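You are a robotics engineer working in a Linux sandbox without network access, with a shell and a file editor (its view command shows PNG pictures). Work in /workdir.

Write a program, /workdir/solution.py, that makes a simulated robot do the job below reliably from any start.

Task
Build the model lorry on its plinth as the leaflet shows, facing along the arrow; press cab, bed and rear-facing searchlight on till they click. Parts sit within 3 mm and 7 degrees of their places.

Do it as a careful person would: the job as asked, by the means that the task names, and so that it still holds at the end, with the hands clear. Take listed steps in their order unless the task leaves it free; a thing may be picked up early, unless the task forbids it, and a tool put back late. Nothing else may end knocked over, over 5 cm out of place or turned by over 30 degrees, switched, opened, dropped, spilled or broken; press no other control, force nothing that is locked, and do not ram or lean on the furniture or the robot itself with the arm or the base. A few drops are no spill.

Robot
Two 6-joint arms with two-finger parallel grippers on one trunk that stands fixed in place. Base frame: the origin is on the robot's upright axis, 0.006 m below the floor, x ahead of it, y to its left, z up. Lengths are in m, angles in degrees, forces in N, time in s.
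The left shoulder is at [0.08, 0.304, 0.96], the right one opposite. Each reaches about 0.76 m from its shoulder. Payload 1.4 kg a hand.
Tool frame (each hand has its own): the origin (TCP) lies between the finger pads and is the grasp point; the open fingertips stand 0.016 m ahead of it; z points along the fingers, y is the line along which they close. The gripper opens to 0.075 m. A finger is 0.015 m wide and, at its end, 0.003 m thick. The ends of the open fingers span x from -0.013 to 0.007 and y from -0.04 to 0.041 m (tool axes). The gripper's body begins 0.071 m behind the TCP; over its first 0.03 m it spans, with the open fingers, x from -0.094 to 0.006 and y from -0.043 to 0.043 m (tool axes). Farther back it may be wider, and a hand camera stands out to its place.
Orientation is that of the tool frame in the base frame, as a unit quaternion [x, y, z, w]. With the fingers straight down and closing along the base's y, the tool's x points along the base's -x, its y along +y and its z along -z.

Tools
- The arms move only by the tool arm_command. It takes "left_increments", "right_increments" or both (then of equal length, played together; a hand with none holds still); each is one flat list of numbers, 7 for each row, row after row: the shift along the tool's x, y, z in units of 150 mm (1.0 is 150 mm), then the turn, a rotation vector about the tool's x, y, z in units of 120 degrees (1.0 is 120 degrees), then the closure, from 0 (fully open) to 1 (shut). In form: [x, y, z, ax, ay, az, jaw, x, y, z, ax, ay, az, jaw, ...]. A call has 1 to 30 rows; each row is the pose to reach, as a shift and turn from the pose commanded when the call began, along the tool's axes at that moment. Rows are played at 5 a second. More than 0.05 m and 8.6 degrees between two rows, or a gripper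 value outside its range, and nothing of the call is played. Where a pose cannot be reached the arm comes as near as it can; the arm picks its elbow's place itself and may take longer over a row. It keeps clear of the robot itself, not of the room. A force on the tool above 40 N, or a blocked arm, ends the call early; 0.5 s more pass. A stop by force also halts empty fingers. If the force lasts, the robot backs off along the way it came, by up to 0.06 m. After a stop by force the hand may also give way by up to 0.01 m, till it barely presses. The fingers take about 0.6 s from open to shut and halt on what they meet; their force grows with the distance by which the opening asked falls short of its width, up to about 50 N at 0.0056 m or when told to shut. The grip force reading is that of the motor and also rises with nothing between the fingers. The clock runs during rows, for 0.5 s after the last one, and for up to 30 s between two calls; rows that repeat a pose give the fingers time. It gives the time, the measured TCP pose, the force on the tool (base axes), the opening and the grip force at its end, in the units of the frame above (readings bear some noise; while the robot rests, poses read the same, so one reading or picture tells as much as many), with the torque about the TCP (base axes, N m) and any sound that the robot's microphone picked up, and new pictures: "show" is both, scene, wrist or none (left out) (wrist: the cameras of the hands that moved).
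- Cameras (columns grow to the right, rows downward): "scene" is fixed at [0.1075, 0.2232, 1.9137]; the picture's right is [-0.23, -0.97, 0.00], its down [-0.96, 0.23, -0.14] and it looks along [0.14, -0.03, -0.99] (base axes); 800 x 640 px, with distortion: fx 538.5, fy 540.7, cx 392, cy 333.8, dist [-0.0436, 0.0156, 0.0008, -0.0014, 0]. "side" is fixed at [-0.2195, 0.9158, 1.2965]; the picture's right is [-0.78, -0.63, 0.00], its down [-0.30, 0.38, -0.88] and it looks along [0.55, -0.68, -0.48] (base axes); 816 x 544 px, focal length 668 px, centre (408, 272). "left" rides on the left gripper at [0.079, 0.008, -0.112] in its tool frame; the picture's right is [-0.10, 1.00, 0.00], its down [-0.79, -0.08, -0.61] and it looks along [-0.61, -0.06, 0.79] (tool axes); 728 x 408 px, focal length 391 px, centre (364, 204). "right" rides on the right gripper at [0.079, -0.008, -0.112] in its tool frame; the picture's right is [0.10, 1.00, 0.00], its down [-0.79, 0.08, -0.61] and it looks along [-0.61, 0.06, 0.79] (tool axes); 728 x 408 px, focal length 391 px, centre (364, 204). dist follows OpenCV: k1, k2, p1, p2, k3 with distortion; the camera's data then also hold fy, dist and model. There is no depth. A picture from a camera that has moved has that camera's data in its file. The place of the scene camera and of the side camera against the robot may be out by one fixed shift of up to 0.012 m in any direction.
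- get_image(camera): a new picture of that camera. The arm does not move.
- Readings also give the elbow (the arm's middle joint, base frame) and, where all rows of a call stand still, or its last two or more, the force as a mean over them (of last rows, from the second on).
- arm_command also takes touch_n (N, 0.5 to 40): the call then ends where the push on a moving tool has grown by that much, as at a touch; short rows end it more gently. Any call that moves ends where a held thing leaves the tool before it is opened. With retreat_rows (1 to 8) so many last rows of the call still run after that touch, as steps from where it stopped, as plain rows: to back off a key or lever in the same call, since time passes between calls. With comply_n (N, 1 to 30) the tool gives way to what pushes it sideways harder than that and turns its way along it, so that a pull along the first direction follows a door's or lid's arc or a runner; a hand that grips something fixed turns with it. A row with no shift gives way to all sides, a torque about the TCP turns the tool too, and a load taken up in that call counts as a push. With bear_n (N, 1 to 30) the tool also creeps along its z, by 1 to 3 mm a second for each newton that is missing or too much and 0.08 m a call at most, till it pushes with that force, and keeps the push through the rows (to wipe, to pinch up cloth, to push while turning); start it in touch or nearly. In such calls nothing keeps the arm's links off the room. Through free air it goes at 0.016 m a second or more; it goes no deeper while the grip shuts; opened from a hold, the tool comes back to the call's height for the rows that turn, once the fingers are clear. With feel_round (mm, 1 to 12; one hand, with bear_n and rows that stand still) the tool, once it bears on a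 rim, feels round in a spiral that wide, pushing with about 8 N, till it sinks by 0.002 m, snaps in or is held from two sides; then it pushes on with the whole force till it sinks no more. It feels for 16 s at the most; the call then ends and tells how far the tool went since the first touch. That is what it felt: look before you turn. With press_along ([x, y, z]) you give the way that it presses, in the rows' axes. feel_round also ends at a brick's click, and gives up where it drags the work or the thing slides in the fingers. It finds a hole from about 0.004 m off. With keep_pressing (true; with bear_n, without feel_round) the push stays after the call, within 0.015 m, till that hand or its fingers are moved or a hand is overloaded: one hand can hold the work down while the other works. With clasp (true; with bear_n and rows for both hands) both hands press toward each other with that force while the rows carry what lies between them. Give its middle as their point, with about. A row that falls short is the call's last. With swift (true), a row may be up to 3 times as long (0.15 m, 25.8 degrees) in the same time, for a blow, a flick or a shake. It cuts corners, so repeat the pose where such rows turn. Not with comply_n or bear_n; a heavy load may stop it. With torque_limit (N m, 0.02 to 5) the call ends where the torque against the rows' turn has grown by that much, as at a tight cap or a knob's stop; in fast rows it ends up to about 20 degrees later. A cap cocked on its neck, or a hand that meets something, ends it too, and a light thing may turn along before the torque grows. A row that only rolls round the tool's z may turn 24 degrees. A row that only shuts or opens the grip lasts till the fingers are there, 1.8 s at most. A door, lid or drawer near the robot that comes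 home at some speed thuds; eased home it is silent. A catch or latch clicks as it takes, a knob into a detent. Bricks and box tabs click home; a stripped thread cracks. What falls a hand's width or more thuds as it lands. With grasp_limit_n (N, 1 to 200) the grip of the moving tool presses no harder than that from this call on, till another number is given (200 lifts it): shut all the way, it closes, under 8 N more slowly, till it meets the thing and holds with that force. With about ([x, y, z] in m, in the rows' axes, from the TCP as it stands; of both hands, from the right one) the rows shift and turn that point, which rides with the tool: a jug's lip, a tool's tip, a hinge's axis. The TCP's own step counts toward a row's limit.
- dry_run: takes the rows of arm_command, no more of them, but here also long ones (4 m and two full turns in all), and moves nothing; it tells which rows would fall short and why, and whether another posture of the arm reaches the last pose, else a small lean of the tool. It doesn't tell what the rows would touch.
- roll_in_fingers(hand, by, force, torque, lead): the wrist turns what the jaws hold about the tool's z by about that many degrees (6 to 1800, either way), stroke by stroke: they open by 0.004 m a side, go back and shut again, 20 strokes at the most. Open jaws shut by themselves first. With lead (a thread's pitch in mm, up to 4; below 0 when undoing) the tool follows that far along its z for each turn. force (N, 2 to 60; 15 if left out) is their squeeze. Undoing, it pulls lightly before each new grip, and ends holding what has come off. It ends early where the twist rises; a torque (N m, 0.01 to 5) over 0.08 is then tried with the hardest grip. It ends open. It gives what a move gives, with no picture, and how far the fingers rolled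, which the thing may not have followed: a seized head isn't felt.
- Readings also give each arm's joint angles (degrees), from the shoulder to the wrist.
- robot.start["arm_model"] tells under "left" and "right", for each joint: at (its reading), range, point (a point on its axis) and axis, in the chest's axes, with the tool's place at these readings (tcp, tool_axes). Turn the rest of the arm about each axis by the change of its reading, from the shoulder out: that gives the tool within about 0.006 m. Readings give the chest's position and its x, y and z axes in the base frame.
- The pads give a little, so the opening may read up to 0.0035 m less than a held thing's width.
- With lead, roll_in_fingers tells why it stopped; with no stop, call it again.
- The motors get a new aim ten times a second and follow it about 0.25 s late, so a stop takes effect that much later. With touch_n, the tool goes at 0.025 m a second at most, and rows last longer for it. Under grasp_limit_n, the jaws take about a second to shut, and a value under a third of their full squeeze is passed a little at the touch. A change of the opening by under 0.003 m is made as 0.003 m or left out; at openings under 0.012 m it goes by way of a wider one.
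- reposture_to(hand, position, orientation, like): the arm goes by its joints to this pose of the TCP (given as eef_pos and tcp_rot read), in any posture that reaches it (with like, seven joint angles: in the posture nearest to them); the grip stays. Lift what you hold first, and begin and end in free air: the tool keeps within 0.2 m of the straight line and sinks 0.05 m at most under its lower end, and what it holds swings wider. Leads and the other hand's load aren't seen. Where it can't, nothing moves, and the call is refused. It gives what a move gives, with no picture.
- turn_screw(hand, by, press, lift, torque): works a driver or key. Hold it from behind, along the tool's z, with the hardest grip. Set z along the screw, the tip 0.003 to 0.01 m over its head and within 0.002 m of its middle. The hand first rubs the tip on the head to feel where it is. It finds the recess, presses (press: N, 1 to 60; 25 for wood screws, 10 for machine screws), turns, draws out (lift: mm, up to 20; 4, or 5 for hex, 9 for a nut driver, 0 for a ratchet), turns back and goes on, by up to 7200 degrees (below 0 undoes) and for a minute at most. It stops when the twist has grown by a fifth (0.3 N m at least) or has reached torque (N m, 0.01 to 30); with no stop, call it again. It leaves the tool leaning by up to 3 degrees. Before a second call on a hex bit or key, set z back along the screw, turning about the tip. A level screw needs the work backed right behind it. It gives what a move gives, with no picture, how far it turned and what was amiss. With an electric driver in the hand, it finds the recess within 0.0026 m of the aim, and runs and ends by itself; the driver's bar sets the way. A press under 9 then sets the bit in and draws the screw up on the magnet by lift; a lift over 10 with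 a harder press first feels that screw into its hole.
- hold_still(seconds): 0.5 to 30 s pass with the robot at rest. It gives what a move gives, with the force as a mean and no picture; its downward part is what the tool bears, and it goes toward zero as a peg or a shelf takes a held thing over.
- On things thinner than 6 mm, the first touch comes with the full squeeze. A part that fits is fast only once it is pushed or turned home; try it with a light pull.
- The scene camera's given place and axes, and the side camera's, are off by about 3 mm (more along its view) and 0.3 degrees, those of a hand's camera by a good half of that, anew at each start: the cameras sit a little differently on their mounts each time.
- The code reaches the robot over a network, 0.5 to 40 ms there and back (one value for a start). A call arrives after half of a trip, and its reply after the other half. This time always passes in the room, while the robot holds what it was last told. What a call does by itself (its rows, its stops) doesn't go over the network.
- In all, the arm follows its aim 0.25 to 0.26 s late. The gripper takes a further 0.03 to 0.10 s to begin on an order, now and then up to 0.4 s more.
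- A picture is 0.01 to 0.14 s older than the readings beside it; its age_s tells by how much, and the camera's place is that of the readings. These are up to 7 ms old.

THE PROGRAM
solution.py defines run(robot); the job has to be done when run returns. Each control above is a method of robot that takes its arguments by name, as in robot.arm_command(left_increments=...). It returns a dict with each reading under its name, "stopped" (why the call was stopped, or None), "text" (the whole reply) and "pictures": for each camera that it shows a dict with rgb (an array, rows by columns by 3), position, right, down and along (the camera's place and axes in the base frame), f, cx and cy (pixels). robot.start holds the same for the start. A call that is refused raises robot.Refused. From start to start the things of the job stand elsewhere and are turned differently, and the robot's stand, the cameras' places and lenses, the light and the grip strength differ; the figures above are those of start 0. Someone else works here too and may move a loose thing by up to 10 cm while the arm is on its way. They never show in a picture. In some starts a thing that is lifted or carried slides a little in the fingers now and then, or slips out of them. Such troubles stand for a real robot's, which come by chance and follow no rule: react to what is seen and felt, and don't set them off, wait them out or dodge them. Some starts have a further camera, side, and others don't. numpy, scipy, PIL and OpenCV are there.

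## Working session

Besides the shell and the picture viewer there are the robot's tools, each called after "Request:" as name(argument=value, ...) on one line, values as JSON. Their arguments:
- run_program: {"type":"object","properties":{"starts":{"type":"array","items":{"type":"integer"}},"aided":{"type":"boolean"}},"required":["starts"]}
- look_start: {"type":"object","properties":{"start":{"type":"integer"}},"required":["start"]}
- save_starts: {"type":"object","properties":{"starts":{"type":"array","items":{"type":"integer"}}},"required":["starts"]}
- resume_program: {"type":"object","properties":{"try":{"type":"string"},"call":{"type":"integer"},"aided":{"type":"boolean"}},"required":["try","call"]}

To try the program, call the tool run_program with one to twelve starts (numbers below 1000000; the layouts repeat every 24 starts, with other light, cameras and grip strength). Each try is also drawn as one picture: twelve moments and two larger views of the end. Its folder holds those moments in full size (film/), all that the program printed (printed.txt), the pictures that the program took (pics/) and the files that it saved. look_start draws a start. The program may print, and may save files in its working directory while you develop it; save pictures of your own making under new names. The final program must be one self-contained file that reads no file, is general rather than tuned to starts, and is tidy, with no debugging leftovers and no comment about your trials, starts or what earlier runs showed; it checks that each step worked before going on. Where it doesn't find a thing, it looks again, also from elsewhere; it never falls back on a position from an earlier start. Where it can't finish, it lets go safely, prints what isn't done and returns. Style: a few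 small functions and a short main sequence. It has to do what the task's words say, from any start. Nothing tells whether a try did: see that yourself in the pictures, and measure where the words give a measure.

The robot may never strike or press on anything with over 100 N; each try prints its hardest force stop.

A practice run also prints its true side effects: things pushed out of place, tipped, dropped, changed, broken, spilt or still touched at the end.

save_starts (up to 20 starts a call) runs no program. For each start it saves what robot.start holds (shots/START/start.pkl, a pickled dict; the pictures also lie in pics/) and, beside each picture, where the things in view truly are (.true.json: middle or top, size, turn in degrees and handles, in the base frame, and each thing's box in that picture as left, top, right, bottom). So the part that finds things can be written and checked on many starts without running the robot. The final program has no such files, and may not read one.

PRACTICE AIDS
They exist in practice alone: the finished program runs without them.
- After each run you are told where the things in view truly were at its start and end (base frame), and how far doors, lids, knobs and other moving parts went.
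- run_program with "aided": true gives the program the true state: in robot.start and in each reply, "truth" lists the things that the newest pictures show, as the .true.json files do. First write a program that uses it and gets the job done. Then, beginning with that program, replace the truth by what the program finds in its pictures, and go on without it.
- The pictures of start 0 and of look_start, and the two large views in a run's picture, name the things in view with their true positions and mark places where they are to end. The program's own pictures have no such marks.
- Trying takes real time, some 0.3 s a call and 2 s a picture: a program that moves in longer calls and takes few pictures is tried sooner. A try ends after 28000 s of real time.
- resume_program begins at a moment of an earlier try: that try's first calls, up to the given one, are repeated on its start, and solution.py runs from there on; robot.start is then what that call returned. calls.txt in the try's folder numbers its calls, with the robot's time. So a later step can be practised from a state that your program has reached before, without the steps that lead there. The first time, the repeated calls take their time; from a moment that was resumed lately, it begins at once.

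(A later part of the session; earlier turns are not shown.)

```bash
cd /workdir && ls && wc -l src/*.py
```

```text
an1.py
an10.py
an11.py
an12.py
an13.py
an2.py
an3.py
an4.py
an5.py
an6.py
an7.py
an8.py
an9.py
avg.py
ba.py
ba2.py
base0.py
bm.py
bm1.pkl
bm2.pkl
build.py
cal0.py
cal1.py
cal2.py
cal3.py
cal4.py
cal5.py
cal6.py
cal7.py
crop.py
dev.py
dims.json
dims2.json
ed.py
ex1.py
ex2.py
ex3.py
ex4.py
ex5.py
ex6.py
fing.py
fp.py
hv.py
ins.py
jd.py
k0.py
k1.py
lay.py
lf.py
lf2.py
lg.py
lv.py
mkbench.py
mont.py
newfit.py
o1
o2
obs1.pkl
obs2.pkl
obs_14_0.pkl
obs_14_1.pkl
obs_14_14.pkl
obs_14_19.pkl
obs_14_2.pkl
obs_14_5.pkl
obs_14_8.pkl
obs_14_9.pkl
ortho.py
ov.py
pics
plot.py
pm.py
pm2.py
rp.py
runs
shots
show.py
sm.py
solution.py
src
src_013
src_014
src_015
src_018
start0
t1.py
t10.py
t11.py
t12.py
t2.py
t3.py
t4.py
t4b.py
t5.py
t6.py
t7.py
t8.py
t9.py
tracer.py
v
views.py
x1.py
x2.py
x3.py
zv.py
   209 src/a_geo.py
   159 src/b_parts.py
   307 src/c_vision.py
   104 src/d_frames.py
   277 src/e_arm.py
   103 src/f_bench.py
   303 src/g_plan.py
   133 src/h_look.py
   429 src/i_work.py
    11 src/z_main.py
  2035 total
```

```bash
cd /workdir && cat src/a_geo.py src/b_parts.py
```

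```text
"""Builds the model lorry on its plinth, part by part in the leaflet's order.

Lengths are in mm and poses are 4x4 matrices. Things are found by fitting their shapes to the
pictures. The lorry's frame lies on the middle of the plinth's top, x along the arrow, z up.
"""
import contextlib
import copy
import functools
import itertools

import cv2
import numpy as np
from scipy.linalg import block_diag
from scipy.ndimage import distance_transform_edt
from scipy.spatial import ConvexHull
from scipy.spatial.transform import Rotation

norm = np.linalg.norm
X, Y, Z = np.eye(3)
SAME = np.eye(4)


# ---------------------------------------------------------------- poses

def pose(rotation=np.eye(3), place=(0, 0, 0)):
    T = np.eye(4)
    T[:3, :3], T[:3, 3] = rotation, place
    return T


def shift(x=0.0, y=0.0, z=0.0):
    return pose(place=(x, y, z))


def rot(vector):
    return cv2.Rodrigues(np.asarray(vector, float))[0]


def turn(axis, degrees):
    return pose(rot(np.radians(degrees) * np.asarray(axis)))


def inv(T):
    return pose(T[:3, :3].T, -T[:3, :3].T @ T[:3, 3])


def apply(T, points):
    return np.asarray(points) @ T[:3, :3].T + T[:3, 3]


def rotvec(R):
    v = np.array([R[2, 1] - R[1, 2], R[0, 2] - R[2, 0], R[1, 0] - R[0, 1]]) / 2
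    cos = (R[0, 0] + R[1, 1] + R[2, 2] - 1) / 2
    if cos < -0.99:
        return Rotation.from_matrix(R[:3, :3]).as_rotvec()
    return v * np.arctan2(norm(v), cos) / max(norm(v), 1e-12)


def nudged(T, step):
    """T shifted by step[:3] and turned about its own origin by step[3:], both in the outer axes."""
    return pose(rot(step[3:]) @ T[:3, :3], T[:3, 3] + step[:3])


def between(A, B):
    """The step that nudges A to B."""
    return np.r_[B[:3, 3] - A[:3, 3], rotvec(B[:3, :3] @ A[:3, :3].T)]


def apart(A, B):
    step = between(A, B)
    return norm(step[:3]), np.degrees(norm(step[3:]))


def lever(arm):
    """Maps a step about one point to the same motion about a point that lies `arm` farther on."""
    M = np.eye(6)
    M[:3, 3:] = np.cross(np.eye(3), arm).T
    return M


def spread(mm, degrees):
    """Covariance of a step with these standard deviations."""
    return np.diag(np.r_[np.ones(3) * mm, np.ones(3) * np.radians(degrees)] ** 2)


def lying(mm, degrees):
    """Uncertainty of a thing that lies on something level."""
    return spread((mm, mm, 0.5), (1, 1, degrees))


# ---------------------------------------------------------------- shapes

class Solid:
    """A convex piece of one colour."""

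    def __init__(self, points, colour):
        hull = ConvexHull(np.asarray(points, float))
        self.planes, face = np.unique(hull.equations.round(4), axis=0, return_inverse=True)
        self.points, self.colour = hull.points[hull.vertices], np.array(colour, float)
        self.half = np.ptp(self.points, axis=0) / 2
        self.centre = self.points.min(0) + self.half
        self.radius = norm(self.points - self.centre, axis=1).max()
        face = face.ravel()
        i, k = np.nonzero(face[:, None] < face[hull.neighbors])
        self.edges = hull.points[np.c_[hull.simplices[i, (k + 1) % 3], hull.simplices[i, (k + 2) % 3]]]
        self.sides = self.planes[np.c_[face[i], face[hull.neighbors[i, k]]]]

    def box_distance(self, points):
        out = np.abs(points - self.centre) - self.half
        return norm(np.maximum(out, 0), axis=-1) + np.minimum(out.max(-1), 0)

    def distance(self, points):
        gaps = self.box_distance(points)
        near = gaps < 8
        gaps[near] = np.maximum(gaps[near], (points[near] @ self.planes[:, :3].T + self.planes[:, 3]).max(1))
        return gaps


class Shape:
    def __init__(self, solids):
        self.solids = solids
        self.edges = np.concatenate([s.edges for s in solids])
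        self.sides = np.concatenate([s.sides for s in solids])
        self.hull = Solid(np.concatenate([s.points for s in solids]), (0, 0, 0))

    def distance(self, points, within):
        """How far points are from the shape at least; it is looked at more closely `within` that distance."""
        gaps = self.hull.box_distance(points)
        near = gaps < within
        if near.any():
            gaps[near] = np.min([solid.distance(points[near]) for solid in self.solids], 0)
        return gaps

    def skin(self, spacing):
        """Points that cover the surface."""
        points = []
        for solid in self.solids:
            for a, b, c in solid.points[ConvexHull(solid.points).simplices]:
                n = int(max(norm(b - a), norm(c - a), norm(c - b)) / spacing) + 1
                points += [a + ((b - a) * i + (c - a) * k) / n for i in range(n + 1) for k in range(n + 1 - i)]
        points = np.array(points)
        points, kept = points[np.argsort(-norm(points - self.hull.centre, axis=1))], []
        while len(points):
            kept.append(points[0])
            points = points[norm(points - points[0], axis=1) > 0.8 * spacing]
        return np.array(kept)


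def box(x, y, z, colour, T=SAME):
    return Solid(apply(T, list(itertools.product(x, y, z))), colour)


def both(half, middle=0.0):
    return middle - half, middle + half


def tenon(x, y, z, bevel, colour):
    top = itertools.product((x[0] + bevel, x[1] - bevel), (y[0] + bevel, y[1] - bevel), z[1:])
    return Solid([*itertools.product(x, y, (z[0], z[1] - bevel)), *top], colour)


def rounded(x, y, z, radius, colour):
    ball = np.array([v for v in itertools.product((-1, -0.58, 0, 0.58, 1), repeat=3) if max(np.abs(v)) == 1
                     and (0 in v or min(np.abs(v)) == 1)])
    cores = np.array(list(itertools.product(*[(a + radius, b - radius) for a, b in (x, y, z)])))
    return Solid((cores[:, None] + radius * ball / norm(ball, axis=1)[:, None]).reshape(-1, 3), colour)


def lathe(profile, colour, T=SAME, facets=20):
    """A body of revolution about z; the profile lists (radius, height)."""
    angles = np.arange(facets) * 2 * np.pi / facets
    return Solid(apply(T, [(r * np.cos(a), r * np.sin(a), z) for r, z in profile for a in angles]), colour)


def prism(outline, z, colour, T=SAME):
    return Solid(apply(T, [(x, y, h) for x, y in outline for h in z]), colour)


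def cast(bodies, eye, rays):
    """Distance, shaded colour and body number of what each unit ray meets among (shape, pose) bodies."""
    depth, which = np.full(len(rays), np.inf), np.full(len(rays), -1)
    colour = np.tile(TABLE, (len(rays), 1))

    def towards(solid, origin, dirs):
        gap = solid.centre - origin
        reach = gap @ gap - solid.radius ** 2
        return np.nonzero(dirs @ gap > (np.sqrt(reach) if reach > 0 else -np.inf))[0]

    for number, (shape, T) in enumerate(bodies):
        origin, dirs = apply(inv(T), eye), rays @ T[:3, :3]
        near = towards(shape.hull, origin, dirs)
        dirs = dirs[near].astype(np.float32)
        for solid in shape.solids if len(near) else ():
            some = towards(solid, origin, dirs)
            height = (solid.planes[:, :3] @ origin + solid.planes[:, 3]).astype(np.float32)
            front = height > 0
            if not len(some) or not front.any():
                continue
            scaled = (solid.planes[:, :3] / -np.where(height == 0, -1e-6, height)[:, None]).astype(np.float32)
            nearness = scaled[front] @ dirs[some].T
            enter, leave = nearness.min(0), (scaled[~front] @ dirs[some].T).max(0)
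            hit = (enter > leave) & (enter > 1 / depth[near[some]])
            index = near[some[hit]]
            up = (solid.planes[front, :3] @ T[2, :3])[nearness[:, hit].argmin(0)]
            depth[index], which[index] = 1 / enter[hit], number
            colour[index] = solid.colour * (0.68 + 0.32 * up)[:, None]
    return depth, colour, which


# ---------------------------------------------------------------- the things

TABLE = np.array([0.92, 0.92, 0.92])
GREEN, WOOD, BLACK, IRON = (0.42, 0.56, 0.35), (1.08, 0.9, 0.68), (0.24, 0.24, 0.24), (0.33, 0.33, 0.32)
FELT, BROWN, OAK, GREY = (0.76, 0.72, 0.65), (0.6, 0.4, 0.33), (0.82, 0.6, 0.4), (0.68, 0.72, 0.72)
WHITE, CREAM, BRASS, GLASS = (1.2, 1.2, 1.2), (1.15, 1.13, 0.98), (0.9, 0.7, 0.35), (0.95, 1.08, 1.2)
RED, BLUE, SHADE = (0.9, 0.3, 0.28), (0.33, 0.52, 1.0), (0.15, 0.25, 0.12)
AXLES = (78, -38, -86)
PLINTH_TOP = 12.5
WIDEST = 75.0
HALF_TURN = (SAME, turn(Z, 180))
LEAFLET_INK = """12232222222232122320 11111211122111221012 10021101221002110012 25675133711787103711
                 14311244423645214565 11112221122211134443 21113210131101221123 11411117111342111511
                 11466236543762153421 22464355555554255531 21132311131133111111 12541113112799268772
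                 26651136415975269782 46672355521211111111"""


class Kind:
    """A shape, the sides it can lie on, the poses that look the same, and the ways to grip it."""

    def __init__(self, name, solids, ups=(Z,), twins=(SAME,), grips=()):
        self.name, self.shape, self.twins = name, Shape(solids), np.array(twins)
        self.rests = [self.resting(np.array(up) / norm(up)) for up in ups]
        self.grips = grips

    def resting(self, up):
        axis = np.cross(up, Z) if abs(up[2]) < 1 else X
        T = turn(axis / norm(axis), np.degrees(np.arccos(up[2])))
        x, y, _ = apply(T, self.shape.hull.centre)
        return shift(-x, -y, -apply(T, self.shape.hull.points)[:, 2].min()) @ T


class Grip:
    def __init__(self, tool, width, cost):
        self.tool, self.width, self.cost, self.opening = tool, width, cost, min(width + 13, WIDEST)


def pinches(point, axis, width, depth, cost=0.0, leans=np.arange(-180, 180, 7.5)):
    """Grips that close along the axis, with the fingertips `depth` beyond the point."""
    inward = X if axis[2] else -Z
    square = pose(np.c_[np.cross(axis, inward), axis, inward])
    return [Grip(shift(*point) @ turn(axis, lean) @ square @ side @ shift(1, 0, depth - 16), width, cost)
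            for lean in leans for side in HALF_TURN]


def plinth():
    solids = [rounded(both(139.7), both(67.7), (-PLINTH_TOP, -0.2), 3.9, BROWN), box(both(134), both(62), (-0.2, 0), FELT),
              box((-5, 24.8), both(4.1, 44), (0, 0.1), WHITE), prism([(24.8, 33.8), (24.8, 54.2), (45.2, 44)], (0, 0.1), WHITE)]
    for x, s in itertools.product(AXLES, (1, -1)):
        solids += [box(both(16.7, x), (s * 50.1, s * 53.9), (0, 3.1), WOOD)]
        solids += [box((x + k * 12.9, x + k * 16.7), (s * 35.1, s * 50.1), (0, 3.1), WOOD) for k in (1, -1)]
    return Kind("plinth", solids)


def axle():
    solids = [lathe([(5.9, -27), (5.9, 27)], BLACK, turn(X, 90))]
    for T in (turn(X, 90), turn(X, -90)):
        solids += [lathe([(9.4, 27), (9.4, 35.2)], BLACK, T), lathe([(18.5, 35.2), (21, 37.7), (21, 46.4), (18.5, 49)], BLACK, T)]
    twins = [side @ turn(Y, a) for side in HALF_TURN for a in range(0, 360, 10)]
    return Kind("axle", solids, (Z, Y), twins, pinches((0, 0, 0), X, 12, 12, leans=range(-50, 51, 10))[::2])


def chassis():
    solids = [rounded((-111.8, 118.4), both(25.05), (-13.6, 0), 1.65, IRON), box((118.4, 124), both(39.8), (-11.6, -5.3), IRON)]
    solids += [tenon(both(long, x), both(wide), (0, 8.1), 1.45, WOOD)
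               for x, long, wide in ((-58, 30.1, 8.05), (28.3, 8.05, 14.05), (75.9, 12.05, 7.05), (107.4, 2.55, 11.05))]
    wing = [(12.3, -8.1), (48.4, -8), (61.3, 3.9), (78.45, 9), (96.7, 4.8), (106.3, -6.1)]
    for s in (1, -1):
        solids += [Solid([(x, s * y, z - d) for x, z in ends for y in (25, 50) for d in (0, 1.75)], GREEN)
                   for ends in zip(wing, wing[1:])]
        solids += [box((x + k * 6.9, x + k * 13.1), (s * 15.2, s * 25.2), (-25, -13.6), BLACK) for x in AXLES for k in (1, -1)]
    grips = pinches((-2, 0, -6.3), Y, 50, 7) + pinches((3, 0, -5.5), Y, 50, 4, 1) + pinches((28.35, 0, 4), X, 16, 1.5, 5)
    return Kind("chassis", solids, (Z, -Z), grips=grips)


def bonnet():
    solids = [rounded(both(23.5), both(19.95), (0, 35.7), 5.2, GREEN), box(both(22), both(0.8), (35.7, 36.1), IRON),
              box(both(12.2), both(7.2), (-0.1, 0), SHADE)]
    solids += [box(both(0.8, 5 * k), (s * 19.95, s * 20.15), (11.4, 25.6), BLACK) for k in range(-3, 4) for s in (1, -1)]
    grips = pinches((0, 0, 23), Y, 40, 7) + pinches((0, 0, 23), X, 47, 7) + pinches((0, 0, 17.9), Z, 36, 8, 1)
    grips += pinches((0, 0, 27), Y, 40, 3, 2, range(-52, 53, 4)) + pinches((0, 0, 27), X, 47, 3, 2, range(-52, 53, 4))
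    return Kind("bonnet", solids, (Z, X, Y, -Z), HALF_TURN, grips)


def radiator():
    solids = [rounded(both(7.1), both(21.1), (0, 40.3), 3.3, GREEN), lathe([(2.6, 40.3), (2.6, 42.8)], BRASS, facets=12),
              box((7.1, 7.4), both(15), (5.3, 33.8), (0.5, 0.5, 0.5))]
    for T in (shift(0, y, 25.8) @ turn(Y, 90) for y in both(26)):
        solids += [lathe([(5.1, 1.3), (5.1, 9.8)], BLACK, T, 12), lathe([(4.9, 9.8), (4.9, 10.3)], CREAM, T, 12)]
    grips = pinches((-1, 0, 35.5), Y, 42.2, 3.5) + pinches((5, 0, 25.8), Y, 62.2, 9, 1) + pinches((0, 0, 26), X, 14.8, 8)
    grips += pinches((-4, 0, 31), Y, 42.2, 1.5, 2) + pinches((5.5, 0, 25.8), Y, 62.2, 4, 2.5)
    grips += [grip for y in both(27.2) for grip in pinches((5.6, y, 22), X, 9, 0, 9)]
    return Kind("radiator", solids, (Z, X, (-1, 0, 0.15), -Z), grips=grips)


def cab():
    solids = [rounded(both(23), both(29), (0, 62.2), 3.1, GREEN), rounded((-24.1, 27), both(29.5), (61.2, 66), 2.2, IRON),
              box(both(8.2), both(14.2), (-0.1, 0), SHADE)]
    for s in (1, -1):
        solids += [box((-10.2, 16.7), (s * 29, s * 29.2), (37.9, 57.3), GLASS), box((23, 23.2), (s * 1.5, s * 24.2), (40, 57), GLASS)]
        solids += [prism([(0, 10.5), (-2.9, 0), (2.9, 0)], both(0.2), RED, shift(3, s * 29, 20) @ turn(X, 90) @ turn(Z, a))
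                   for a in range(0, 360, 72)]
    grips = pinches((0, 0, 36), Y, 59, 10) + pinches((-8, 0, 44), Y, 59, 7, 1) + pinches((1.5, 0, 56), X, 51.2, 8, 2)
    grips += pinches((-13, 0, 33), Z, 66.2, 7, 3)
    return Kind("cab", solids, ((-1, 0, 0.07), Z, X, Y, -Y, -Z), grips=grips)


def bed():
    solids = [box(both(59.5), both(47.15), (11.5, 16.1), WOOD), box((54.1, 59.6), both(46.95), (16.1, 50), GREEN),
              box(both(52.5), both(23.3), (0, 11.5), BLACK), box(both(11.85, 23.65), both(11.85), (16.1, 32), GREEN),
              tenon(both(5, 23.65), both(5), (32, 40.4), 1.4, WOOD), lathe([(4, 16.1), (4, 32.5), (2.8, 34.5)], WOOD, shift(-18.55), 12)]
    posts = [(x, y) for x in ((46.05, 54.1), (-48.4, -40.5)) for y in ((34.45, 37.15), (43.4, 47.05))]
    posts += [((-59.5, -48.4), (34.3, 47.05)), ((-59.5, -57.15), (26.5, 34.3)), ((-50.85, -48.4), (26.5, 34.3))]
    solids += [box(x, s * np.array(y), (16.1, 32.15), BLACK) for x, y in posts for s in (1, -1)]
    grips = pinches((23.5, 0, 27), Y, 24, 7) + pinches((23.5, 0, 27), X, 24, 7) + pinches((0, 0, 5), Y, 47, 3, 2)
    return Kind("bed", solids, (Z, (0.16, 0, -1), -X, Y, -Y), grips=grips)


def spare():
    solids = [lathe([(20.2, -5), (20.8, -4.4), (20.8, 4.4), (20.2, 5)], BLACK), lathe([(12.1, -5.1), (12.1, 5.1)], GREEN),
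              lathe([(6, -6.9), (6, 6.9)], GREEN, facets=12), lathe([(4.6, -7), (4.6, 7)], (0.1, 0.14, 0.08), facets=12)]
    twins = [turn(Z, a) @ turn(X, b) for a in range(0, 360, 12) for b in (0, 180)]
    grips = pinches((0, 0, 0), Y, 42, 3, 0, range(-60, 61, 10)) + pinches((0, 0, 2), Y, 42, 1, 2, range(-60, 61, 4))
    return Kind("spare wheel", solids, (Z, X), twins, grips[::2])


def board(name, length):
    grips = pinches((0, 0, 6), Y, 5, 6, leans=range(-60, 61, 10))[::2] + pinches((0, 0, 0), Z, 28, 1, 1)
    grips += pinches((0, 0, 9), X, length, 4, 3, range(-60, 61, 10))[::2] if length < WIDEST else []
    half = tenon(both(length / 2), both(2.5), (0, 14), 1.5, GREEN).points
    return Kind(name, [Solid([*half, *-half], GREEN)], (Y, Z), [*HALF_TURN, turn(X, 180), turn(Y, 180)], grips)


def searchlight():
    drum = shift(0, 0, 38.3) @ turn(Y, -50.5)
    solids = [rounded(both(12.05), both(12.05), (0, 12.3), 1.8, GREY), box(both(4.7), both(21), (12.3, 15.5), GREY),
              lathe([(16.6, -8.7), (16.6, 13.3)], GREY, drum), lathe([(17.15, 12.8), (17.15, 13.8)], BRASS, drum),
              lathe([(15.15, 13.3), (15.15, 13.85)], CREAM, drum), box(both(5.1), both(5.1), (-0.1, 0), IRON)]
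    solids += [box(both(4.7), (s * 18, s * 21), (15.5, 43.2), GREY) for s in (1, -1)]
    grips = pinches((0, 0, 29), Y, 42, 10) + pinches((0, 0, 6), X, 24, 4, 2) + pinches((0, 0, 36), Y, 42, 1.5, 5)
    ups = (-1, 0, 0.13), Z, (1, 0, 0.29), (1, 0, -0.82), *[(x, s, 0.15) for x in (0, 1.1) for s in (1, -1)]
    return Kind("searchlight", solids, ups, grips=grips)


def block():
    ribs = [box(both(30), (y + s * 3.45, y + s * 10.8), (8, 17.3), OAK) for y in (-36, 0, 36) for s in (1, -1)]
    grips = pinches((0, 0, 11), X, 60, 6) + [grip for y in both(45.5) for grip in pinches((0, y, 8.5), X, 60, 2.5, 1)]
    return Kind("slotted block", [box(both(30), both(50), (0, 8), OAK)] + ribs, grips=grips)


def leaflet():
    return Kind("leaflet", [box((0, 300), both(210), (-3, 0), WHITE)], ((0.885, 0, 0.466),))


def bottle():
    return Kind("paint bottle", [lathe([(28, 0), (28, 100), (15, 120)], BLUE), lathe([(28.2, 25), (28.2, 80)], (1, 1.05, 1.2)),
                                 lathe([(16, 120), (16, 142)], WHITE)])
```

```bash
cd /workdir && cat src/c_vision.py src/d_frames.py
```

```text
# ---------------------------------------------------------------- seeing

class Picture:
    """An image with the table scaled to white, and the pose T of its camera."""

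    def __init__(self, data, frame=None):
        axes = np.array([data["right"], data["down"], data["along"]]).T
        self.given, self.frame = pose(Rotation.from_matrix(axes).as_matrix(), 1000 * np.array(data["position"])), frame
        self.f = np.array([data["f"], data.get("fy", data["f"])])
        self.centre = np.array([data["cx"], data["cy"]]) - 0.5
        self.dist = np.array(data.get("dist", np.zeros(5)), float)
        rgb = np.asarray(data["rgb"], np.float32)
        few = cv2.blur(rgb, (5, 5))[::6, ::6].reshape(-1, 3)
        pale = few[few.min(1) >= 0.86 * few.max(1)]
        pale = pale[np.argsort(pale.sum(1))] if len(pale) > 100 else few[np.argsort(few.sum(1))]
        pale = pale[pale.sum(1) >= 0.75 * pale[int(0.93 * len(pale))].sum()]
        self.rgb = rgb / np.maximum(np.median(pale, 0), 1)

    @property
    def T(self):
        return self.frame.T if self.frame else self.given

    @property
    def eye(self):
        return self.T[:3, 3]

    def taken_from(self, T):
        """The same camera at another pose."""
        other = copy.copy(self)
        other.given, other.frame = T, None
        return other

    def distort(self, p):
        k1, k2, p1, p2, k3 = self.dist
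        x, y, r2 = p[..., 0], p[..., 1], (p * p).sum(-1)
        gain = 1 + r2 * (k1 + r2 * (k2 + r2 * k3))
        return np.stack([x * gain + 2 * p1 * x * y + p2 * (r2 + 2 * x * x),
                         y * gain + 2 * p2 * x * y + p1 * (r2 + 2 * y * y)], -1)

    def project(self, points):
        p = apply(inv(self.T), points)
        p = p[..., :2] / np.maximum(p[..., 2:], 1)
        return (self.distort(p) if self.dist.any() else p) * self.f + self.centre

    def rays(self, pixels):
        p = seen = (np.asarray(pixels, float) - self.centre) / self.f
        for _ in range(4 * self.dist.any()):
            p = p + seen - self.distort(p)
        rays = np.concatenate([p, np.ones_like(p[..., :1])], -1) @ self.T[:3, :3].T
        return rays / norm(rays, axis=-1, keepdims=True)

    def on_level(self, pixels, z):
        rays = self.rays(pixels)
        return self.eye + rays * (z - self.eye[2]) / np.minimum(rays[..., 2:], -1e-3)

    def inside(self, pixels, margin=4):
        return ((pixels > margin) & (pixels < np.array(self.rgb.shape[1::-1]) - 1 - margin)).all(-1)

    def sample(self, pixels):
        return cv2.remap(self.rgb, pixels.astype(np.float32), None, cv2.INTER_CUBIC, borderMode=cv2.BORDER_REPLICATE)


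def tone(rgb):
    """Brightness and two hues, scaled so that one material varies by about 1 in each."""
    r, g, b = np.moveaxis(np.log(np.maximum(rgb, 0) + 0.1), -1, 0)
    return np.stack([(r + g + b) / 0.9, (r - g) / 0.09, (r + g - 2 * b) / 0.28], -1).astype(np.float32)


def likeness(a, b):
    d = (a - b) ** 2
    return 16 / (4 + d[..., 0] + d[..., 1] + d[..., 2]) ** 2


class Search:
    """Matches the colours of a thing against a picture in which the other bodies are known."""

    def __init__(self, picture, members, others):
        self.picture, self.members, self.others = picture, members, others
        height, width = picture.rgb.shape[:2]
        grid = np.stack(np.meshgrid(np.arange(1.5, width, 4), np.arange(1.5, height, 4)), -1)
        depth, colour, _ = cast(others, picture.eye, picture.rays(grid).reshape(-1, 3))
        known = np.c_[tone(colour), np.minimum(depth, 1e4)].reshape(*grid.shape[:2], 4).astype(np.float32)
        known = cv2.resize(known, (width, height), interpolation=cv2.INTER_NEAREST)
        tones = tone(cv2.blur(picture.rgb, (3, 3)))
        self.layers = tones, likeness(tones, known[..., :3]), known[..., 3].copy()

    def sight(self, points):
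        """Column, row and distance of points."""
        return np.r_[self.picture.project(points).T, [norm(points - self.picture.eye, axis=1)]]

    def at(self, sights):
        """The tones seen there, how well the known bodies explain them, and whether the view is free."""
        u, v, distance = sights.astype(np.float32)
        seen, explained, depth = (cv2.remap(layer, u, v, cv2.INTER_NEAREST) for layer in self.layers)
        return seen, explained, depth > distance

    def pattern(self, T, count):
        """Points on the thing and on a rim around it, its tones there, and weights that are negative on the rim."""
        bodies, eye = [(shape, T @ local) for shape, local in self.members], self.picture.eye
        corners = np.concatenate([apply(B, shape.hull.points) for shape, B in bodies]) - eye
        ahead = corners.mean(0) / norm(corners.mean(0))
        flat = corners / (corners @ ahead)[:, None] - ahead
        axes = np.linalg.svd(flat - flat.mean(0), full_matrices=False)[2][:2]
        low, high = (flat @ axes.T).min(0), (flat @ axes.T).max(0)
        step = np.sqrt(np.prod(high - low) / count)
        rim = max(1.5, 0.14 * np.sqrt(count))
        grid = np.stack(np.meshgrid(*[np.arange(a - rim * step, b + rim * step, step) for a, b in zip(low, high)]), -1)
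        grid += np.random.default_rng(0).uniform(-0.35, 0.35, grid.shape) * step
        rays = (ahead + grid @ axes).reshape(-1, 3)
        rays /= norm(rays, axis=1)[:, None]
        depth, colour, which = cast(bodies, eye, rays)
        away, nearest = distance_transform_edt(which.reshape(grid.shape[:2]) < 0, return_indices=True)
        keep = away.ravel() <= rim
        nearest, on = np.ravel_multi_index(tuple(nearest), away.shape).ravel()[keep], which[keep] >= 0
        tones = tone(colour[nearest])
        contrast = 1.05 - likeness(tones, tone(TABLE))
        return eye + rays[keep] * depth[nearest, None], tones, np.where(on, 0.6 / contrast[on].sum(), -0.4 / contrast[~on].sum())

    def sights(self, points, T, steps):
        points = np.r_[points, T[None, :3, 3]]
        here = self.sight(points)
        slide = np.stack([self.sight(points + axis) - here for axis in (X, Y, Z)], -1)
        motion = np.dstack([slide, np.cross(points - T[:3, 3], slide), here[..., None]])
        motion = (motion[:, :-1] - motion[:, -1:]).transpose(0, 2, 1)
        return np.c_[steps, np.ones(len(steps))] @ motion + self.sight(T[:3, 3] + steps[:, :3])[..., None]

    def scores(self, pattern, T, steps):
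        """How well the pattern matches after each step; about 0 for no match, 1 at best."""
        points, tones, weights = pattern
        seen, explained, visible = self.at(self.sights(points, T, steps))
        return ((likeness(seen, tones) - explained) * visible) @ weights

    def polish(self, T):
        fit = Fit(self.picture, self.members, T, lying(2, 4), self.others)
        return fit.T, (0.4 + 0.6 * fit.score) * self.scores(self.pattern(fit.T, 900), fit.T, np.zeros((1, 6)))[0]

    def climb(self, T, cov, tries=500):
        """The best pose within the uncertainty, and its score."""
        pattern, random = self.pattern(T, 260), np.random.default_rng(0)
        root = np.linalg.cholesky(cov + 1e-10 * np.eye(6)).T
        best = np.zeros((1, 6))
        for width in (1.2, 0.5, 0.25, 0.1):
            trials = np.r_[best, best[random.integers(len(best), size=tries)] + width * random.normal(size=(tries, 6))]
            scores = self.scores(pattern, T, trials @ root)
            order = np.argsort(0.002 * (trials ** 2).sum(1) - scores)
            best = trials[order[:8]]
        return nudged(T, best[0] @ root), scores[order[0]]

    def sweep(self, rest, spots, count):
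        """The likeliest poses of a thing that lies as `rest` on one of the spots, turned any way."""
        tile = 0.45 * norm(spots.mean(0) - self.picture.eye)
        tiles = np.unique(((spots - spots.mean(0)) / tile).round(), axis=0, return_inverse=True)[1].ravel()
        found, size = [], self.members[0][0].hull.radius
        yaws = np.linspace(0, 360, int(max(18, size / 4)), endpoint=False)
        for some, yaw in itertools.product((spots[tiles == k] for k in range(tiles.max() + 1)), yaws):
            T = shift(*some.mean(0)) @ turn(Z, yaw) @ rest
            scores = self.scores(self.pattern(T, max(70, size)), T, np.c_[some - some.mean(0), 0 * some])
            found += [(scores[k], yaw, some[k]) for k in np.argsort(-scores)[:12] if scores[k] > 0.05]
        kept = []
        for _, yaw, spot in sorted(found, key=lambda f: -f[0]):
            same_place = [abs((yaw - a + 180) % 360 - 180) for a, s in kept if norm(spot - s) < size]
            if len(same_place) < 5 and min(same_place, default=180) > 50:
                kept.append((yaw, spot))
            if len(kept) == count:
                break
        return [shift(*spot) @ turn(Z, yaw) @ rest for yaw, spot in kept]


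class LeafletSearch(Search):
    """Matches the leaflet by how dark its print is in each square of the page."""

    def pattern(self, T, count):
        ink = np.array([list(row) for row in LEAFLET_INK.split()], float)
        squares = [(286.4 - 21.2 * row, 199.5 - 21 * column, 0) for row, column in np.ndindex(ink.shape)]
        return apply(T, squares), (ink - ink.mean()).ravel()

    def scores(self, pattern, T, steps):
        points, ink = pattern
        seen, _, visible = self.at(self.sights(points, T, steps))
        light = seen[..., 0] * visible
        light -= visible * (light.sum(1) / (visible.sum(1) + 1e-3))[:, None]
        return -light @ ink / (norm(light, axis=1) + 2) / norm(ink)

    def polish(self, T):
        T, score = self.climb(T, lying(4, 2), 100)
        return T, score ** 2


def outline(picture, bodies, others, most=700):
    """Points on the bodies' visible edges, the normals in the picture and the colours on either side."""
    edges = []
    for shape, T in bodies:
        front = shape.sides @ np.r_[apply(inv(T), picture.eye), 1] > 0
        sharp = (shape.sides[:, 0, :3] * shape.sides[:, 1, :3]).sum(1) < 0.5
        edges.append(apply(T, shape.edges[(front[:, 0] != front[:, 1]) | (front[:, 0] & sharp)]))
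    edges = np.concatenate(edges)
    ends = edges - picture.eye
    ends /= norm(ends, axis=2, keepdims=True)
    run = np.r_[0, np.cumsum(norm(ends[:, 1] - ends[:, 0], axis=1) * picture.f[0] + 1e-9)]
    at = np.interp(np.arange(0.5, run[-1], max(1.5, run[-1] / most / 3)), run, np.arange(len(run)))
    along = np.diff(edges[at.astype(int)], axis=1)[:, 0]
    points = edges[at.astype(int), 0] + along * (at % 1)[:, None]
    pixels = picture.project(points)
    keep = picture.inside(pixels)
    reach = norm(points[keep] - picture.eye, axis=1)
    keep[keep] = cast(bodies + others, picture.eye, (points[keep] - picture.eye) / reach[:, None])[0] > reach - 0.4
    points, pixels, along = points[keep], pixels[keep], along[keep]
    tangent = picture.project(points + 0.1 * along / norm(along, axis=1)[:, None]) - pixels
    normal = tangent[:, ::-1] * (1, -1) / (norm(tangent, axis=1)[:, None] + 1e-12)
    beside = np.concatenate([pixels - 1.2 * normal, pixels + 1.2 * normal])
    colours = cast(bodies + others, picture.eye, picture.rays(beside))[1].reshape(2, -1, 3)
    keep = norm(tone(colours[0]) - tone(colours[1]), axis=1) > 0.7
    return points[keep], normal[keep], colours[:, keep]


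def edge_scores(picture, pixels, normal, colours, reach):
    """How well each place along the normals matches the expected edge, and the exact offsets of the peaks."""
    steps = np.arange(-reach - 2, reach + 3)
    line = pixels[:, None] + steps[:, None] * normal[:, None]
    aside = (normal[:, ::-1] * (1, -1))[:, None]
    seen = sum(picture.sample(line + k * aside) for k in (-1, 0, 1)) / 3
    colours = colours * np.clip(np.median(seen.mean((1, 2)) / colours.mean((0, 2))), 0.55, 1.1)
    change = colours[1] - colours[0]
    size = norm(change, axis=1)[:, None]
    slope = np.einsum("nkc,nc->nk", seen[:, 2:] - seen[:, :-2], change / size)
    a, b, c = slope[:, :-2], slope[:, 1:-1], slope[:, 2:]
    tones = tone(seen)
    match = [0.15 + 0.85 * likeness(t, tone(k)[:, None]) for t, k in zip((tones[:, :-4], tones[:, 4:]), colours)]
    score = np.clip((b - 0.015) / (0.35 * size + 0.03), 0, 1) * match[0] * match[1] * ((b >= a) & (b > c))
    return score, steps[2:-2] + np.clip((c - a) / np.maximum(2 * (2 * b - a - c), 1e-6), -0.5, 0.5)


class Edges:
    """The edges of rigidly joined (shape, pose in T) members that a camera sees, and how a step of T moves them."""

    def __init__(self, picture, members, T, others, most=700):
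        self.points, self.normal, self.colours = outline(picture, [(s, T @ local) for s, local in members], list(others), most)
        self.pixels = picture.project(self.points)
        slide = np.stack([((picture.project(self.points + 0.1 * axis) - self.pixels) * self.normal).sum(1) * 10 for axis in (X, Y, Z)], 1)
        self.motion = np.c_[slide, np.cross(self.points - T[:3, 3], slide)]
        self.worth = np.clip((norm(tone(self.colours[0]) - tone(self.colours[1]), axis=1) - 0.7) / 2, 0.1, 1)


class Fit:
    """Refines the pose T of members from their edges in a picture; the score is the share of them that it finds."""
    TRIALS = np.random.default_rng(1).normal(size=(1500, 6)) * np.linspace(0, 1.6, 1500)[:, None] ** 0.5

    def __init__(self, picture, members, guess, cov, others):
        self.T, self.cov, self.score, self.count = guess, cov, 0.0, 0
        self.info, self.prior = np.zeros((6, 6)), np.linalg.inv(cov)
        for _ in range(4):
            edges = Edges(picture, members, self.T, others)
            J, strayed = edges.motion, between(guess, self.T)
            if len(J) < 12:
                self.score = 0.0
                return
            reach = int(np.clip(4 * np.sqrt(np.percentile(((J @ cov) * J).sum(1), 90)) + 2, 3, 45))
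            score, offset = edge_scores(picture, edges.pixels, edges.normal, edges.colours, reach)
            some = slice(None, None, len(J) // 250 + 1)
            step = self.explore(J[some], score[some], edges.worth[some], strayed) if reach > 4 else np.zeros(6)
            step = self.descend(J, score, offset, edges.worth, step, strayed)
            if np.mean((J @ step) ** 2) < 0.64:
                break

    def explore(self, J, score, worth, strayed):
        """The best of many trial steps, each drawn toward the edges near it."""
        reach, rows, prior = score.shape[1] // 2 + 8, np.arange(len(J)), 0.001 * self.prior
        score = np.pad(np.minimum(2 * score, 1), ((0, 0), (8, 8))).astype(np.float32)
        places, squares = np.arange(-reach, reach + 1, dtype=np.float32), (J[:, :, None] * J[:, None]).reshape(-1, 36)

        def index(steps):
            return rows, np.clip(np.rint(steps @ J.T).astype(int) + reach, 0, 2 * reach)

        def ranked(steps):
            return steps[np.argsort((((steps + strayed) @ prior) * (steps + strayed)).sum(1) - votes[index(steps)].sum(1))]

        best, settled = np.zeros(6), 0
        for widest in (max(reach / 5 - 1.5, 1.5), 1.5):
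            steps = best + self.TRIALS @ np.linalg.cholesky(np.linalg.inv(self.prior + settled)).T
            for width in np.geomspace(widest, 1, 4):
                kernel, spring = np.exp(-0.5 * ((places - places[:, None]) / width) ** 2), 2 * width ** 2 * prior
                votes = score @ kernel + 1e-6
                votes, target = np.minimum(votes, 1) * worth[:, None] / worth.sum(), (score * places) @ kernel / votes
                steps = ranked(steps)[:40]
                for _ in range(2):
                    at = index(steps)
                    pull = (votes[at] * target[at]) @ J - spring @ strayed
                    steps = np.linalg.solve((votes[at] @ squares).reshape(-1, 6, 6) + spring, pull[..., None])[..., 0]
            best = ranked(np.r_[steps, [best]])[0]
            settled = 2 * (votes[index(best)] @ squares).reshape(6, 6)
        return best

    def descend(self, J, score, offset, worth, step, strayed):
        rows = np.arange(len(J))
        for width in np.geomspace(1.6, 0.8, 6):
            miss = offset - (J @ step)[:, None]
            vote = score / (1 + (miss / width) ** 2) ** 2
            best = vote.argmax(1)
            weight = vote[rows, best] * min(1, 100 / len(J))
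            self.info = (J.T * weight) @ J
            self.cov = np.linalg.inv(self.info + self.prior)
            step = self.cov @ ((J.T * weight) @ offset[rows, best] - self.prior @ strayed)
        self.T, self.count = nudged(self.T, step), worth.sum()
        self.score = np.average(np.minimum(3 * (score / (1 + (miss / 1.2) ** 4)).max(1), 1), weights=worth)
        return step


# ---------------------------------------------------------------- what is known, and how well

class Belief:
    """One Kalman filter over the poses of all things, the cameras' mounts and the arms' errors."""

    def __init__(self):
        self.cov, self.frames = np.zeros((0, 0)), []

    def add(self, cov):
        self.cov = block_diag(self.cov, cov)
        return slice(len(self.cov) - len(cov), len(self.cov))

    def fade(self, slot, kept, cov):
        self.cov[slot] *= kept
        self.cov[:, slot] *= kept
        self.cov[slot, slot] += cov

    def relative(self, frame, other):
        """How the errors move a frame as seen from another, and the covariance of that step."""
        H = frame.motion(frame.T[:3, 3]) - other.motion(frame.T[:3, 3])
        return H, H @ self.cov @ H.T

    def absorb(self, H, info, pull, noise):
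        gain = self.cov @ H.T @ np.linalg.inv(np.eye(len(H)) + info @ (H @ self.cov @ H.T + noise))
        self.cov -= gain @ info @ H @ self.cov
        self.cov = (self.cov + self.cov.T) / 2
        for frame in self.frames:
            frame.correct(gain @ pull)


class Frame:
    """An uncertain pose that rides on a parent frame."""

    def __init__(self, belief, parent, local, cov):
        self.belief, self.parent, self.local, self.slot = belief, parent, local, belief.add(cov)
        belief.frames.append(self)

    @property
    def carrier(self):
        return self.parent.T if self.parent else SAME

    @property
    def T(self):
        return self.carrier @ self.local

    def motion(self, pivot):
        H = self.parent.motion(pivot) if self.parent else np.zeros((6, len(self.belief.cov)))
        H[:, self.slot] += lever(pivot - self.T[:3, 3]) @ np.kron(np.eye(2), self.carrier[:3, :3])
        return H

    def correct(self, errors):
        self.local = nudged(self.local, errors[self.slot])

    def loosen(self, cov):
        self.belief.fade(self.slot, 1, cov)

    def attach(self, parent, T, cov):
        self.parent, self.local = parent, inv(parent.T) @ T
        self.belief.fade(self.slot, 0, cov)


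@contextlib.contextmanager
def supposing(places):
    """For the while, frames have these (parent, local pose) pairs."""
    kept = {frame: (frame.parent, frame.local) for frame in places}
    try:
        for frame, place in places.items():
            frame.parent, frame.local = place
        yield
    finally:
        for frame, place in kept.items():
            frame.parent, frame.local = place


class Thing(Frame):
    """A thing of some kind; it has no parent while its place is unknown."""

    def __init__(self, belief, kind):
        super().__init__(belief, None, SAME, np.zeros((6, 6)))
        self.kind, self.shape, self.name = kind, kind.shape, kind.name
        self.home, self.missed_at = None, []

    def lose(self):
        self.local, self.parent = self.T, None

    @property
    def centre(self):
        return apply(self.T, self.shape.hull.centre)

    @property
    def corners(self):
        return apply(self.T, self.shape.hull.points)

    def like(self, T):
        """Of the poses that look the same as its own, the one that is turned most like T."""
        poses = self.T @ self.kind.twins
        return poses[np.einsum("nij,ij->n", poses[:, :3, :3], T[:3, :3]).argmax()]

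    @property
    def rest(self):
        """The way of lying that is nearest to its pose."""
        return max(self.kind.rests, key=lambda rest: ((self.T @ self.kind.twins)[:, 2, :3] @ rest[2, :3]).max())
```

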